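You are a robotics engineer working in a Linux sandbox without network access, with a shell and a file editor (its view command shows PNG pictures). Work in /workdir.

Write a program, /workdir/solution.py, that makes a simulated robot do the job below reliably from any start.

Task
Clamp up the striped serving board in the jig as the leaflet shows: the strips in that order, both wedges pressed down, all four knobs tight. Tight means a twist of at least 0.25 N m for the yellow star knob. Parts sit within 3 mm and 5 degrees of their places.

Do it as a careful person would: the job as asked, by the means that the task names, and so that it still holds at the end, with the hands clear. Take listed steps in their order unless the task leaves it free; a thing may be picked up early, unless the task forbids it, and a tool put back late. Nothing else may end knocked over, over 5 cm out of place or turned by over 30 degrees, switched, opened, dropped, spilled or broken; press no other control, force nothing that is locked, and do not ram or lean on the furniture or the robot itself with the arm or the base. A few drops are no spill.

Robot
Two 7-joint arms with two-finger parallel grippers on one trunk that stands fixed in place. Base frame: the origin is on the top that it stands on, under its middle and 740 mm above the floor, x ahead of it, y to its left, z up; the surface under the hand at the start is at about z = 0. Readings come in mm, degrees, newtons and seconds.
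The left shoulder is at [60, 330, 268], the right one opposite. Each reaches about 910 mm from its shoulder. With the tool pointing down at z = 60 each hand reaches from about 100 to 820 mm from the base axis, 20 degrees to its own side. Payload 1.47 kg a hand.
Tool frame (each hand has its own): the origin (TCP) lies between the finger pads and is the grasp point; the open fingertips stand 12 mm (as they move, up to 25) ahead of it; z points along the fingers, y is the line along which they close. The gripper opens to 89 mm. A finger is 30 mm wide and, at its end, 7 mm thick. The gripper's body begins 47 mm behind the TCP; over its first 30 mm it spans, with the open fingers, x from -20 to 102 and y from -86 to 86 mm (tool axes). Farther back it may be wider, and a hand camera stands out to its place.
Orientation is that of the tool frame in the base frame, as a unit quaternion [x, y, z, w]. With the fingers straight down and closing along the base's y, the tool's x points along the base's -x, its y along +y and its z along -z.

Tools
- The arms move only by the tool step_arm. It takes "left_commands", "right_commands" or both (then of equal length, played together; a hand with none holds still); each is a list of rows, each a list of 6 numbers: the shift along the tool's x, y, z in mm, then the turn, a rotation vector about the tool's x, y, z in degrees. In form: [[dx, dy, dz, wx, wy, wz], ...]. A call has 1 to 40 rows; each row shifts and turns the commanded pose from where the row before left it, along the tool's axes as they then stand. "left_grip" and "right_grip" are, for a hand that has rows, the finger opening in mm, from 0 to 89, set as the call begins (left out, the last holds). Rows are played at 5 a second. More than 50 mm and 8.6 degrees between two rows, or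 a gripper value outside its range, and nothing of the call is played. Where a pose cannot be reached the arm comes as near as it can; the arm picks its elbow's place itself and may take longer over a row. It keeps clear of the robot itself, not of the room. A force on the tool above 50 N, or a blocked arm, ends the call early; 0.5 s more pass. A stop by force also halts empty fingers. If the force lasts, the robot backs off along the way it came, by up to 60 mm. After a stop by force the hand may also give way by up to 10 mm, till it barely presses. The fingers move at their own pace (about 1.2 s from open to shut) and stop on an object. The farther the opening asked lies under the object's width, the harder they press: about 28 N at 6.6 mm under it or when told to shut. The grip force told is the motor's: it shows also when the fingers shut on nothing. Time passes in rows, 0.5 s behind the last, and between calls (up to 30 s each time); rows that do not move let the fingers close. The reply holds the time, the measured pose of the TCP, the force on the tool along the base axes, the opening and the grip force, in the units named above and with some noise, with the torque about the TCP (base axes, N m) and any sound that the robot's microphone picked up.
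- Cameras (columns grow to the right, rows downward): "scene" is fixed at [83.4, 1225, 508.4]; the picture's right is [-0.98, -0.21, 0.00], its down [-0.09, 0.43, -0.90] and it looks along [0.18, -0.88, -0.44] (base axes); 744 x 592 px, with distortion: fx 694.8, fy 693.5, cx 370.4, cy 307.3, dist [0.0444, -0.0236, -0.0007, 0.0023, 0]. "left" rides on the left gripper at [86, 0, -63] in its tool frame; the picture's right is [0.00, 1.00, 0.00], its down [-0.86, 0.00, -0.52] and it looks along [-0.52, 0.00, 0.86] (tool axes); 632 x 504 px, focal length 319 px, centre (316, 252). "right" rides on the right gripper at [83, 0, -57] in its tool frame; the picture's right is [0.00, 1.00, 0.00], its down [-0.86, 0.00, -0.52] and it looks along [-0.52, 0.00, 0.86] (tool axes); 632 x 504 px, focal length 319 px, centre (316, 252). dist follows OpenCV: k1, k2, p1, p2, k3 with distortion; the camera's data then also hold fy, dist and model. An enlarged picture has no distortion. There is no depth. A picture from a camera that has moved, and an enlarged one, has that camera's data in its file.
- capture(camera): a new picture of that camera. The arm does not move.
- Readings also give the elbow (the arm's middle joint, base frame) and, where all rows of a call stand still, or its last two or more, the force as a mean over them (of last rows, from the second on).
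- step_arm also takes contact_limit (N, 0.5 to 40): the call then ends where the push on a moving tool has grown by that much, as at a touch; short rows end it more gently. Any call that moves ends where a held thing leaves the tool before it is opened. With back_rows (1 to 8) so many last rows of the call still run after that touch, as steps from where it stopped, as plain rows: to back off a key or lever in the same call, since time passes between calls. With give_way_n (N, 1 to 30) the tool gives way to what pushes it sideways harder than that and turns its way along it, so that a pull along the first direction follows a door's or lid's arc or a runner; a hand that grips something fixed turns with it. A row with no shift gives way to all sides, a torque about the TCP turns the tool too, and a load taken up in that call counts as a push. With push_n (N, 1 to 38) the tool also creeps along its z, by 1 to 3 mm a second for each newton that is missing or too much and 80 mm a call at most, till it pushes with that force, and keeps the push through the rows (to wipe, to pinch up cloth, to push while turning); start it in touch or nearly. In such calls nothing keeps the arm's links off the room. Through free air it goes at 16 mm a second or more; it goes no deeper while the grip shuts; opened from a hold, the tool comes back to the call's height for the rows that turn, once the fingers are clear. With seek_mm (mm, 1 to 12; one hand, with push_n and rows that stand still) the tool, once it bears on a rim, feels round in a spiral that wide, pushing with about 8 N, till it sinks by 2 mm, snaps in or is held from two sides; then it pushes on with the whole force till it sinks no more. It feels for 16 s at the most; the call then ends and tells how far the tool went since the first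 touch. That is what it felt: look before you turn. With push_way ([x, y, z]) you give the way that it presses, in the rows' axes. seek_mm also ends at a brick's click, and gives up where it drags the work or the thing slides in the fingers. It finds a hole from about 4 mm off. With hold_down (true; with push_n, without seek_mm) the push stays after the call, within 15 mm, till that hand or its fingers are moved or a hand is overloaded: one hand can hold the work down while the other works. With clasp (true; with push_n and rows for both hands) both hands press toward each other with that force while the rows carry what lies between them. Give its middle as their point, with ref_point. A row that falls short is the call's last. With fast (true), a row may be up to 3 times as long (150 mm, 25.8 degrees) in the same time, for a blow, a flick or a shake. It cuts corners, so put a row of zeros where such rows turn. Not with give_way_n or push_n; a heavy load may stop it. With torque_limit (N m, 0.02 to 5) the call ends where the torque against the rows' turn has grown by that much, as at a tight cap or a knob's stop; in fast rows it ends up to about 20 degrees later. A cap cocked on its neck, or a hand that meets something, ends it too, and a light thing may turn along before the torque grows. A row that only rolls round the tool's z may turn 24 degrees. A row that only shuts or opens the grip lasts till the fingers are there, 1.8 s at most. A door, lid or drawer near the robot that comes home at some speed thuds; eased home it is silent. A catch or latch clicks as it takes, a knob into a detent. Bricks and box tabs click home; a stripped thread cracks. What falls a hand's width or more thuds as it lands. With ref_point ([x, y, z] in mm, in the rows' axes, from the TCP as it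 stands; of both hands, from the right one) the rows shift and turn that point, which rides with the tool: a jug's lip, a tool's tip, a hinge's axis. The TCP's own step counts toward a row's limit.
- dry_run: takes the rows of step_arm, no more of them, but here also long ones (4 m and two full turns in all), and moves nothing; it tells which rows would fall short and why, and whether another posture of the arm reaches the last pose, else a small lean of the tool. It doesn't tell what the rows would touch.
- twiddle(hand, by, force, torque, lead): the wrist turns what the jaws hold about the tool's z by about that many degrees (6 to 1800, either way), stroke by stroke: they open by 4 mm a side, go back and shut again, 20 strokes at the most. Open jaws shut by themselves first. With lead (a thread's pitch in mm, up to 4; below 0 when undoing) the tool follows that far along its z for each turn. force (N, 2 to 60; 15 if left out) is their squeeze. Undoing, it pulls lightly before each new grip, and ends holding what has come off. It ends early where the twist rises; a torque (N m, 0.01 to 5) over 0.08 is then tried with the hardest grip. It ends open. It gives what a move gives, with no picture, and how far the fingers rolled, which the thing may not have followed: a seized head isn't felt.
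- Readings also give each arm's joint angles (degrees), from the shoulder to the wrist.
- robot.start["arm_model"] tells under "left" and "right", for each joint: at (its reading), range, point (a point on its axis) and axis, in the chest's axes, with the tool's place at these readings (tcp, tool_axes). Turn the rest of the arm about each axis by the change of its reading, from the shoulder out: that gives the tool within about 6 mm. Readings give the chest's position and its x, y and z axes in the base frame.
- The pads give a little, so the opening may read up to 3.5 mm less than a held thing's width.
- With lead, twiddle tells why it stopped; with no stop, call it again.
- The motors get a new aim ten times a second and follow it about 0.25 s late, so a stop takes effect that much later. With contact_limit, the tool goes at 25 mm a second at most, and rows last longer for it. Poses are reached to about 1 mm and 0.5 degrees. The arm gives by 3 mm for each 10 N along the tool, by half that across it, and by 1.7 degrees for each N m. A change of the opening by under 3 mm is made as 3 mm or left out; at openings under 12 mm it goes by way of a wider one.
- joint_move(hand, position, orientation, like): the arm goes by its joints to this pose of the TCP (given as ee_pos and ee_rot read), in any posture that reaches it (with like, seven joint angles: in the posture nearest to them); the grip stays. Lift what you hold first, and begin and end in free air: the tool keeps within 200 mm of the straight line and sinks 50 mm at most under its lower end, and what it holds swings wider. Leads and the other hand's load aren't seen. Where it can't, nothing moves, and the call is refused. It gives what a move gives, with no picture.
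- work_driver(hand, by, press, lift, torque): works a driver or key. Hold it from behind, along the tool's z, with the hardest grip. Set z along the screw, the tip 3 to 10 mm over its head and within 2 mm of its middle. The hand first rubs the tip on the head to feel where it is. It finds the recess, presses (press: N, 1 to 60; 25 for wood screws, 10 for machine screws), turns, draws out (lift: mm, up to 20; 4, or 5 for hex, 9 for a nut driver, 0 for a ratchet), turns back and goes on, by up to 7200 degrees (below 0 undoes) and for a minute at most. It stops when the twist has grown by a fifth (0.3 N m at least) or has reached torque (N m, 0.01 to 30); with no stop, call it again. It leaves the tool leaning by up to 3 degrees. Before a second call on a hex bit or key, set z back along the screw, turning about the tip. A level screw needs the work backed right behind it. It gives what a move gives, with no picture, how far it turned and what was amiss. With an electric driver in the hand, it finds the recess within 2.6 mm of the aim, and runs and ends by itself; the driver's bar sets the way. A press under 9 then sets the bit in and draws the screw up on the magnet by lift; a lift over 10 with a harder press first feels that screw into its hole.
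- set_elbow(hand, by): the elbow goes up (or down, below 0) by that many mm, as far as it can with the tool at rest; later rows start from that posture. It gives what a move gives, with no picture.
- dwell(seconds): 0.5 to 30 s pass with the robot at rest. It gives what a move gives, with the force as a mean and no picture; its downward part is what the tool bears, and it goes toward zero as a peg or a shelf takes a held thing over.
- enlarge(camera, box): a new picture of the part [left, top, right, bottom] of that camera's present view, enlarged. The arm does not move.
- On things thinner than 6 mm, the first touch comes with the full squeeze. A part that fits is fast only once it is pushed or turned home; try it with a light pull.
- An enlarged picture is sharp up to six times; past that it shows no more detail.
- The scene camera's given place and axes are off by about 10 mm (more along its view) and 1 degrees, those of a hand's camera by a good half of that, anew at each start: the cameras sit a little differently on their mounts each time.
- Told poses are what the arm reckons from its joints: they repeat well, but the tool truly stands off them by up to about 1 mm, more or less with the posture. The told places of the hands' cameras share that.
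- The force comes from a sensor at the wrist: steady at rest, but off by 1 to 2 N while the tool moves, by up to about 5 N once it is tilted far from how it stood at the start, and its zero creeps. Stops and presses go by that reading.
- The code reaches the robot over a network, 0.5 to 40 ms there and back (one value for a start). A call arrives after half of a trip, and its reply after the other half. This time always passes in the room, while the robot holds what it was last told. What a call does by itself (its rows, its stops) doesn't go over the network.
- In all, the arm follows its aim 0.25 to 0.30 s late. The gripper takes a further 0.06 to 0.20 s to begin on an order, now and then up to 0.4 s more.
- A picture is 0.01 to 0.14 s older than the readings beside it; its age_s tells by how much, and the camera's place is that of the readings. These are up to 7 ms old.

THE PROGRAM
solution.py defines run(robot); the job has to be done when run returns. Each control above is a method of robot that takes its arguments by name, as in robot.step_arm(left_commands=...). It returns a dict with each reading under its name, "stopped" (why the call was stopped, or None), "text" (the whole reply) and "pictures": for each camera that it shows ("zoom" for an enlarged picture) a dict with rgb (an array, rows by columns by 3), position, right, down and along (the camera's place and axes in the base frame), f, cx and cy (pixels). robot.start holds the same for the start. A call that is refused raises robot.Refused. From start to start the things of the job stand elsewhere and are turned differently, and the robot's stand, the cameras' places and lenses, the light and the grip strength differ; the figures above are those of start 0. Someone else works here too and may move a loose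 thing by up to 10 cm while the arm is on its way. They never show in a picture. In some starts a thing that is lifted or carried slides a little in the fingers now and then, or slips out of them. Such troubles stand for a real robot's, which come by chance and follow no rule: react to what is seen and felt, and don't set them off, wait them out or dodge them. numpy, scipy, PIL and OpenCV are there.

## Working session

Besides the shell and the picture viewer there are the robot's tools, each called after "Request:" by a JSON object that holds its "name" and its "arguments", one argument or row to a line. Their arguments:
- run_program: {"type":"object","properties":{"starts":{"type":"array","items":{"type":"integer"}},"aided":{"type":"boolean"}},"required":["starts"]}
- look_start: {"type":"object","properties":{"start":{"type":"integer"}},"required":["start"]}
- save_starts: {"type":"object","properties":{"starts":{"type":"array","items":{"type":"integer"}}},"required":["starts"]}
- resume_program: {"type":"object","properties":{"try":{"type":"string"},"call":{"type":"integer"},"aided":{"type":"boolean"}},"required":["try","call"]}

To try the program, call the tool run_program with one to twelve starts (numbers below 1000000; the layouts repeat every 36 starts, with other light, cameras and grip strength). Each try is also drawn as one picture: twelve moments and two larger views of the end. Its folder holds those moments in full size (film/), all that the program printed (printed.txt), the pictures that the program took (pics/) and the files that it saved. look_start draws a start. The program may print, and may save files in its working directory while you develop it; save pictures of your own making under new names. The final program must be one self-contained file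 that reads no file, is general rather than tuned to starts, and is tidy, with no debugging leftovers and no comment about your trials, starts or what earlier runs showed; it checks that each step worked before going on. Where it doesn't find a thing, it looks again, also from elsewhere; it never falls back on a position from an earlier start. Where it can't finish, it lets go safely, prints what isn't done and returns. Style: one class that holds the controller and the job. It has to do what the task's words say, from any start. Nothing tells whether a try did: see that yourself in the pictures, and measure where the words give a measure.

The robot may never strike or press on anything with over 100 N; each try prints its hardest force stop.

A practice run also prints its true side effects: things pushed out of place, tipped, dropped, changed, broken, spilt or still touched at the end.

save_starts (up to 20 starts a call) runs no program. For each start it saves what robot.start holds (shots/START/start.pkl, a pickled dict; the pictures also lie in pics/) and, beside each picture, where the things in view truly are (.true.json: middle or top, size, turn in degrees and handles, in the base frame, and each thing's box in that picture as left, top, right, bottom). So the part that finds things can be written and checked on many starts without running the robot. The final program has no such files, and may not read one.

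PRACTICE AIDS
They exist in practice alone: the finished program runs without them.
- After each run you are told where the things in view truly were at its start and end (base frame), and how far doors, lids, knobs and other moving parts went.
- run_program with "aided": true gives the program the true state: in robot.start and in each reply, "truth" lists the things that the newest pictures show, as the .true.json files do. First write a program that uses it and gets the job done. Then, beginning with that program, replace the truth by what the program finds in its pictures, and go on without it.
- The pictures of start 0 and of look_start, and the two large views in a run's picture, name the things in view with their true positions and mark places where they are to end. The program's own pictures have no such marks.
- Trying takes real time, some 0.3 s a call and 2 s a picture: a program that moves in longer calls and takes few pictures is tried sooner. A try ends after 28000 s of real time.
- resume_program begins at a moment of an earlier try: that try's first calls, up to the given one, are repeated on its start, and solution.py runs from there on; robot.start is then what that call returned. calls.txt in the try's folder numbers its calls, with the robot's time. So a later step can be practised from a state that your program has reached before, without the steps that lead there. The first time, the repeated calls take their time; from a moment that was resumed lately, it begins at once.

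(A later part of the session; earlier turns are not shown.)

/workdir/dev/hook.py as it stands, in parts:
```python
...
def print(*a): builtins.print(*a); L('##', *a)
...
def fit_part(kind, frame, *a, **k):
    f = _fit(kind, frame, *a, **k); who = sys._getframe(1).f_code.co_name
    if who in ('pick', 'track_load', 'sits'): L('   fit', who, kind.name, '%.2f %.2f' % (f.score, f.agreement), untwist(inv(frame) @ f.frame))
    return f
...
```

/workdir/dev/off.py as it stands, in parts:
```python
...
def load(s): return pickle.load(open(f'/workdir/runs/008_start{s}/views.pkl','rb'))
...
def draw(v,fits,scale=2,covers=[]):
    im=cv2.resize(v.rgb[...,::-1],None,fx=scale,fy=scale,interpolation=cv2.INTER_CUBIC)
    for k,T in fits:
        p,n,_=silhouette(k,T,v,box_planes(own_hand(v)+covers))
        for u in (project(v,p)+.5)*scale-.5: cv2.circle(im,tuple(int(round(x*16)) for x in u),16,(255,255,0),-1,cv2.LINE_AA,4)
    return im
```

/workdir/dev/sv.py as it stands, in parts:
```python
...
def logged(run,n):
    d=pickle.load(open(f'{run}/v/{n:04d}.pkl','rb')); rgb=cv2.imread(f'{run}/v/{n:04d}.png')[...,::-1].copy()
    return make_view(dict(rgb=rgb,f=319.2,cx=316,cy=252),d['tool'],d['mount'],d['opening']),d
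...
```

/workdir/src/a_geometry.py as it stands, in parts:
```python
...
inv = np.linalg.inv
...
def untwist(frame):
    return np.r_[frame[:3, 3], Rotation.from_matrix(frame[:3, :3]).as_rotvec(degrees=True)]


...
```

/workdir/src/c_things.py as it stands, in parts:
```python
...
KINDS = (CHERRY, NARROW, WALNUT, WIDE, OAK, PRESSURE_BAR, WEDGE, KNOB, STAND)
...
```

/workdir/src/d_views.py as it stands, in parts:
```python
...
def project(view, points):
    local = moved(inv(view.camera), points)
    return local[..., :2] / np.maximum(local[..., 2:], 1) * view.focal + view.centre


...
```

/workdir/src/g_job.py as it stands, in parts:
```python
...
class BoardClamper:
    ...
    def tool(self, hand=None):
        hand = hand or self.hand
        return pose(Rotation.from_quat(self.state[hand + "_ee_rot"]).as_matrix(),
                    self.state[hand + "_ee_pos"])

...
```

```bash
cd /workdir; cat > dev/lg.sh <<'E'
#!/bin/bash
# lg.sh run from to [all]
F='reach<travel\|LOOK'; [ -n "$4" ] && F='zzzz'
sed -n "$2,$3p" /workdir/runs/$1/log.txt | grep -v "$F" | sed 's/step //; s/stopped in row/SR/; s/the force on the tool changed by as much as was asked.*/TOUCH/; s/; the commanded pose is now the measured one//; s/  */ /g; s/, /,/g; s/_limit//; s/\(\.[0-9]\)[0-9]\{3,\}/\1/g' | cut -c1-${W:-230}
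E
chmod +x dev/lg.sh; dev/lg.sh 016_start1 275 296; echo; dev/lg.sh 016_start0 861 872; dev/lg.sh 016_start0 928 968 all; python3 - <<'E'
import pickle,numpy as np
s=pickle.load(open('/workdir/shots/0/start.pkl','rb'))
for h in ('left','right'): print(h,np.round(s['arm_model'][h]['range']).tolist(), np.round(s['arm_model'][h]['axis'],2).tolist())
E
```

```text
 fit track_load narrow maple strip 0.01 0.99 [ 0.2 0.5 0.9 -0. -0.3 -0.1]
244 473/351 l reach<insert<lay_strip 3 p [425.2,51.0,81.9] F [0.2,0.0,-1.0] o 13.9 q [ 90 18 -54 129 22 41 -155] 
245 474/352 l feel<insert<lay_strip 3 {'contact': 5} p [425.4,50.7,75.0] F [0.1,0.0,-0.8] o 13.9 q [ 89 19 -53 129 24 40 -155] 
246 477/354 l feel<insert<lay_strip 12 {'contact': 5} p [425.7,50.9,59.5] F [0.2,0.2,0.1] o 13.9 q [ 87 21 -50 129 26 39 -157] SR 11 (left hand): TOUCH
 feel 5.1
247 478/355 l grip<release<lay_strip 1 {'left_grip': 19.0} p [425.5,51.1,59.2] F [0.0,0.0,-0.1] o 19.1 q [ 87 22 -50 129 26 39 -157] 
248 479/356 l reach<rise<lay_strip 3 p [425.7,51.2,118.9] F [0.3,0.1,-0.3] o 19.1 q [ 93 12 -56 127 14 46 -148] 
249 480/357 l grip<go_to_any<lay_strip 1 {'left_grip': 0.0} p [425.7,51.2,118.9] F [0.1,0.0,-0.4] o 0.0 q [ 93 12 -56 127 14 46 -148] 
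252 484/359 l feel<lay_strip 7 {'contact': 5} p [422.8,75.3,85.9] F [0.1,0.1,-0.1] o 0.0 q [ 91 14 -56 132 18 40 -154] 
253 488/361 l feel<lay_strip 16 {'contact': 5} p [423.1,75.4,56.4] F [0.1,0.0,-0.2] o 0.0 q [ 86 19 -50 133 24 37 -159] 
 feel 0.1
254 491/364 l feel<lay_strip 14 {'contact': 7} p [424.7,53.0,56.3] F [-1.7,5.8,2.4] o 0.0 q [ 86 22 -49 129 27 39 -158] 
 feel 3.5
255 492/365 l lay_strip 2 p [424.8,53.1,56.3] F [0.3,0.9,-0.2] o 0.0 q [ 86 21 -49 129 27 38 -158] 
256 493/366 l reach<rise<lay_strip 3 p [424.7,53.1,116.0] F [0.2,0.1,-0.2] o 0.0 q [ 92 12 -56 128 14 45 -149] 
257 496/368 l grip<look_at<sits<lay_strip 1 {'left_grip': 89.0} p [424.4,53.2,115.9] F [0.1,0.1,-0.1] o 88.7 q [ 94 12 -58 128 15 46 -149] 
 track_jig (True,array([ 0.3,0.1,-0.1]))
 fit sits narrow maple strip 0.94 0.99 [-0.2 -3.5 -0. -0. -0. -0. ]
## Laying strip 6: the narrow maple strip isn't in its place.

==== Tightening a knob ((-96,-108),) call 764
765 1425/1384 l roll<tighten 2 p [280.5,292.7,111.4] F [0.1,0.2,0.7] o 46.0 q [-105 91 115 166 -65 96 -81] 
766 1440/1405 l twid tighten 0 {'by': 108,'force': 40,'torque': 0.4,'lead': 1.25} p [273.8,293.7,111.7] F [0.3,0.1,0.7] o 53.2 q [-103 98 115 167 -66 103 -127] fingers rolled: 108.0 | strokes: 2
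767 1442/1406 l roll<tighten 3 p [274.2,294.0,111.7] F [-0.1,0.3,0.9] o 53.2 q [-108 91 116 168 -64 95 -82] 
768 1457/1426 l twid tighten 0 {'by': 108,'force': 40,'torque': 0.4,'lead': 1.25} p [274.4,293.5,110.8] F [-0.1,0.2,0.8] o 53.2 q [-104 97 115 167 -66 102 -128] fingers rolled: 108.0 | strokes: 2
769 1458/1427 l roll<tighten 2 p [274.5,293.5,110.8] F [0.4,0.3,0.6] o 53.2 q [-108 89 116 168 -63 94 -82] 
770 1474/1447 l twid tighten 0 {'by': 108,'force': 40,'torque': 0.4,'lead': 1.25} p [274.4,293.6,110.9] F [0.0,0.4,0.6] o 53.2 q [-105 97 115 167 -66 101 -128] fingers rolled: 108.0 | strokes: 2
771 1475/1448 l roll<tighten 2 p [274.8,293.2,110.8] F [0.0,0.2,0.5] o 53.2 q [-108 89 116 167 -63 94 -83] 
772 1490/1468 l twid tighten 0 {'by': 108,'force': 40,'torque': 0.4,'lead': 1.25} p [274.1,293.6,110.3] F [0.0,0.2,0.8] o 53.2 q [-105 96 115 167 -66 101 -128] fingers rolled: 108.0 | strokes: 2
## Tightening a knob: the knob doesn't get tight.
773 1491/1469 l grip<recover 1 {'left_grip': 61.2} p [274.2,293.9,110.3] F [0.2,0.3,0.6] o 61.2 q [-105 96 115 167 -66 101 -128] 
774 1493/1469 l recover 2 p [273.4,293.0,150.1] F [0.2,0.5,0.7] o 61.2 q [-112 80 128 165 -50 89 -136] 
 track_jig (False,array([0.,0.,0.]))
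830 1731/1712 l reach<over_knob<tighten 2 p [278.3,295.8,137.7] F [-0.2,0.2,0.8] o 46.0 q [ 31 -52 -24 170 -21 61 -117] 
831 1732/1712 l feel<over_knob<tighten 3 {'contact': 6} p [278.9,295.8,131.8] F [-0.1,0.1,0.8] o 46.0 q [ 31 -51 -24 170 -22 60 -117] 
832 1735/1714 l feel<over_knob<tighten 11 {'contact': 6} p [279.0,295.6,111.9] F [-0.1,0.4,0.6] o 46.0 q [ 30 -48 -26 172 -23 54 -117] 
 feel -0.2
833 1750/1740 l twid tighten 0 {'by': 108,'force': 40,'torque': 0.4,'lead': 1.25} p [274.4,293.7,111.5] F [0.2,0.3,0.7] o 53.2 q [ 38 -53 -35 172 -32 59 -158] fingers rolled: 108.0 | strokes: 2
834 1751/1740 l roll<tighten 2 p [274.5,293.6,111.7] F [0.1,0.2,0.7] o 53.2 q [ 29 -49 -25 173 -23 55 -117] 
835 1768/1777 l twid tighten 0 {'by': 108,'force': 40,'torque': 0.4,'lead': 1.25} p [274.3,293.7,111.3] F [-0.1,0.3,0.8] o 53.2 q [ 38 -53 -35 173 -32 58 -158] fingers rolled: 108.0 | strokes: 2
836 1770/1778 l roll<tighten 2 p [274.2,294.5,111.8] F [0.0,0.4,0.4] o 53.2 q [ 29 -49 -25 173 -22 55 -117] 
837 1787/1823 l twid tighten 0 {'by': 108,'force': 40,'torque': 0.4,'lead': 1.25} p [274.5,293.7,110.9] F [0.1,0.5,0.7] o 54.5 q [ 37 -53 -35 173 -32 58 -158] fingers rolled: 108.0 | strokes: 2
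838 1788/1824 l roll<tighten 2 p [274.1,294.1,110.7] F [-0.2,0.4,0.3] o 54.5 q [ 29 -49 -24 174 -22 54 -117] 
839 1805/1865 l twid tighten 0 {'by': 108,'force': 40,'torque': 0.4,'lead': 1.25} p [274.1,293.5,110.3] F [-0.1,0.2,0.8] o 56.0 q [ 40 -54 -37 172 -34 59 -170] the twist at the wrist rose to the torque asked for fingers rolled: 42
==== Tightening a knob ((-96,108),) call 839
840 1807/1866 l reach<rise<over_knob<tighten 3 p [273.7,293.5,150.3] F [0.1,0.1,0.7] o 56.0 q [ 47 -62 -37 168 -34 72 -166] 
841 1808/1866 l grip<over_knob<tighten 1 {'left_grip': 46.0} p [273.7,293.5,150.3] F [0.1,0.1,0.6] o 46.0 q [ 47 -62 -37 168 -34 72 -166] 
843 1811/1868 l reach<travel<over_knob<tighten 13 p [496.3,295.4,158.2] F [-0.2,0.3,1.0] o 46.0 q [ 62 -2 -57 130 -2 50 -137] 
844 LOOK over_knob tighten
 track_jig (False,array([0.,0.,0.]))
845 1812/1869 l reach<over_knob<tighten 2 p [494.9,296.2,137.7] F [-0.2,0.2,0.9] o 46.0 q [ 62 1 -57 132 1 47 -140] 
846 1813/1870 l feel<over_knob<tighten 4 {'contact': 6} p [494.6,296.0,125.7] F [0.3,0.4,0.8] o 46.0 q [ 61 4 -57 132 4 45 -143] 
847 1816/1871 l feel<over_knob<tighten 12 {'contact': 6} p [495.3,295.1,104.5] F [-0.1,0.1,0.8] o 46.0 q [ 59 7 -55 133 9 42 -146] 
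 feel -0.5
848 1839/1911 l twid tighten 0 {'by': 108,'force': 40,'torque': 0.4,'lead': 1.25} p [491.4,299.6,104.4] F [0.0,0.2,0.6] o 54.0 q [ 59 7 -55 134 7 42 -107] the twist at the wrist rose to the torque asked for fingers rolled: 20.0 | 
==== Starting a knob ((96,-108),) call 848
 plan ('knob',array([211.3,339.7,11. ]),'right',1.0,False,array([ -0. ,-0. ,18.3,105.8,145.6,0. ]))
850 1841/1914 l reach<travel<use<fetch 2 p [491.0,299.5,130.0] F [0.2,0.3,0.7] o 54.0 q [ 60 2 -56 133 1 46 -102] 
851 1847/1917 l reach<travel<use<fetch 27 p [294.3,565.0,419.3] F [0.1,0.3,0.8] o 54.0 q [ 1 -31 -30 109 -15 98 17] 
853 1849/1918 l grip<look_at<inspect<fetch 1 {'left_grip': 89.0} p [294.3,564.9,419.4] F [0.2,0.2,0.9] o 88.8 q [ 1 -31 -30 109 -15 98 17] 
855 1857/1922 l reach<travel<look_at<inspect 36 p [224.1,378.9,129.7] F [0.0,0.4,0.6] o 88.8 q [ 34 -81 -62 163 -42 92 -100] 
856 1858/1922 l reach<travel<look_at<inspect 2 p [225.2,379.4,128.7] F [0.0,0.2,0.7] o 88.8 q [ 34 -81 -63 163 -42 92 -100] 
857 LOOK look_at inspect
859 1861/1925 l reach<travel<look_at<inspect 12 p [205.0,417.7,56.7] F [-0.4,0.3,0.4] o 88.8 q [ 21 -79 -99 153 -43 85 -104] 
860 LOOK look_at inspect
 inspect knob(86,217,11) wedg(210,75,15) wedg(494,872,15) knob(212,339,11)
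 plan ('knob',array([212.2,339.4,11.2]),'right',1.0,False,array([ 0. ,0. ,18.3,171.2,-55.6,-0. ]))
862 1868/1932 l reach<travel<use<pick 25 p [294.4,564.6,420.0] F [0.0,0.3,0.7] o 88.8 q [ -6 -29 -25 109 -12 97 13] 
863 1869/1932 r grip<pick<fetch<start_knob 1 {'right_grip': 52.5} p [295.6,-564.4,420.3] F [-0.4,0.5,-1.6] o 52.0 q [-45 -25 0 109 0 95 0] 
864 1870/1933 r swing<travel<pick<fetch 2 p [295.6,-564.4,420.3] F [-0.3,0.6,-1.6] o 52.0 q [-45 -25 0 109 0 95 0] 
## Starting a knob: there is no way there.
865 1871/1933 r recover 2 p [295.6,-564.4,420.3] F [-0.3,0.4,-1.6] o 52.0 q [-45 -25 0 109 0 95 0] 
866 1873/1934 r grip<look_at<look_over<recover 1 {'right_grip': 89.0} p [295.6,-564.4,420.3] F [-0.3,0.5,-1.5] o 88.8 q [-45 -25 0 109 0 95 0] 
left [[-175.0, 175.0], [-116.0, 118.0], [-175.0, 175.0], [-3.0, 181.0], [-175.0, 175.0], [-95.0, 178.0], [-175.0, 175.0]] [[0.0, 0.0, -1.0], [-0.83, 0.55, 0.0], [0.16, 0.25, -0.95], [-0.55, 0.83, 0.12], [-0.79, -0.56, 0.25], [-0.58, 0.82, 0.0], [0.0, -0.0, 1.0]]
right [[-175.0, 175.0], [-116.0, 118.0], [-175.0, 175.0], [-3.0, 181.0], [-175.0, 175.0], [-95.0, 178.0], [-175.0, 175.0]] [[0.0, 0.0, 1.0], [-0.62, 0.79, 0.0], [0.19, 0.15, 0.97], [-0.68, 0.73, 0.02], [0.73, 0.68, -0.06], [-0.69, 0.73, 0.0], [-0.0, -0.0, -1.0]]
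```

```bash
cd /workdir; grep "LOOK fetch\|LOOK put_down\|LOOK over_knob" runs/016_start0/log.txt | tr '\n' ';'; python3 dev/sv.py runs/016_start0 /tmp/a.jpg 3 0.8 $(grep "LOOK fetch\|LOOK put_down" runs/016_start0/log.txt | tail -9 | cut -d' ' -f1)
```

```text
70 LOOK fetch lay_strip;109 LOOK fetch lay_strip;143 LOOK fetch lay_strip;176 LOOK fetch lay_strip;208 LOOK fetch lay_strip;242 LOOK fetch lay_strip;276 LOOK fetch lay_strip;312 LOOK fetch lay_pressure_bar;347 LOOK fetch set_wedge;376 LOOK put_down recover;404 LOOK fetch set_wedge;438 LOOK put_down fetch;463 LOOK fetch set_wedge;513 LOOK fetch lay_oak_bar;541 LOOK fetch lay_oak_bar;574 LOOK fetch start_knob;587 LOOK over_knob run_down;617 LOOK fetch start_knob;630 LOOK over_knob run_down;757 LOOK over_knob run_down;784 LOOK over_knob tighten;806 LOOK over_knob tighten;829 LOOK over_knob tighten;844 LOOK over_knob tighten;
```

View /tmp/a.jpg

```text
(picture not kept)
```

```bash
cd /workdir
cat > /tmp/z.py <<'E'
exec(open('/workdir/dev/sv.py').read().split("if __name__")[0])
ims=[]
for n in (347,376,404,617):
    v,d=logged('/workdir/runs/016_start0',n); k=KINDS[d['load'][0]]; T=v.tool@d['load'][1]
    f=fit_part(k,T,[v],[],9,(4,.3,4,.2,4,.2),v.tool[:3,:3])
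    print(n,untwist(d['load'][1]),(inv(v.tool)@f.frame)[:3,3]-d['load'][1][:3,3],f.agreement)
    c=project(v,T[:3,3]).astype(int)
    im=draw(v,[(k,T)],4); im2=draw(v,[(k,f.frame)],4)
    sl=np.s_[(c[1]-95)*4:(c[1]+95)*4,(c[0]-62)*4:(c[0]+62)*4]
    ims.append(np.vstack([im[sl],im2[sl]]))
cv2.imwrite('/tmp/a.jpg',cv2.resize(np.hstack(ims),None,fx=.75,fy=.75,interpolation=cv2.INTER_AREA))
E
python3 /tmp/z.py
```

```text
347 [   3.78   -0.     44.8  -110.42 -110.42   29.56] [-2.27 -0.04  2.64] 0.9218294376909185
376 [   1.51   -0.04   47.44 -109.86 -109.83   30.3 ] [-0.98  0.01  1.37] 0.9938078559393455
404 [  11.65   -0.     39.67 -100.97 -100.97   41.62] [-1.03 -0.19  0.58] 0.7644476582925639
617 [ -0.05  -0.    17.95 105.71 145.5    0.18] [-3.46  0.38  7.6 ] 0.5760169542052154
```

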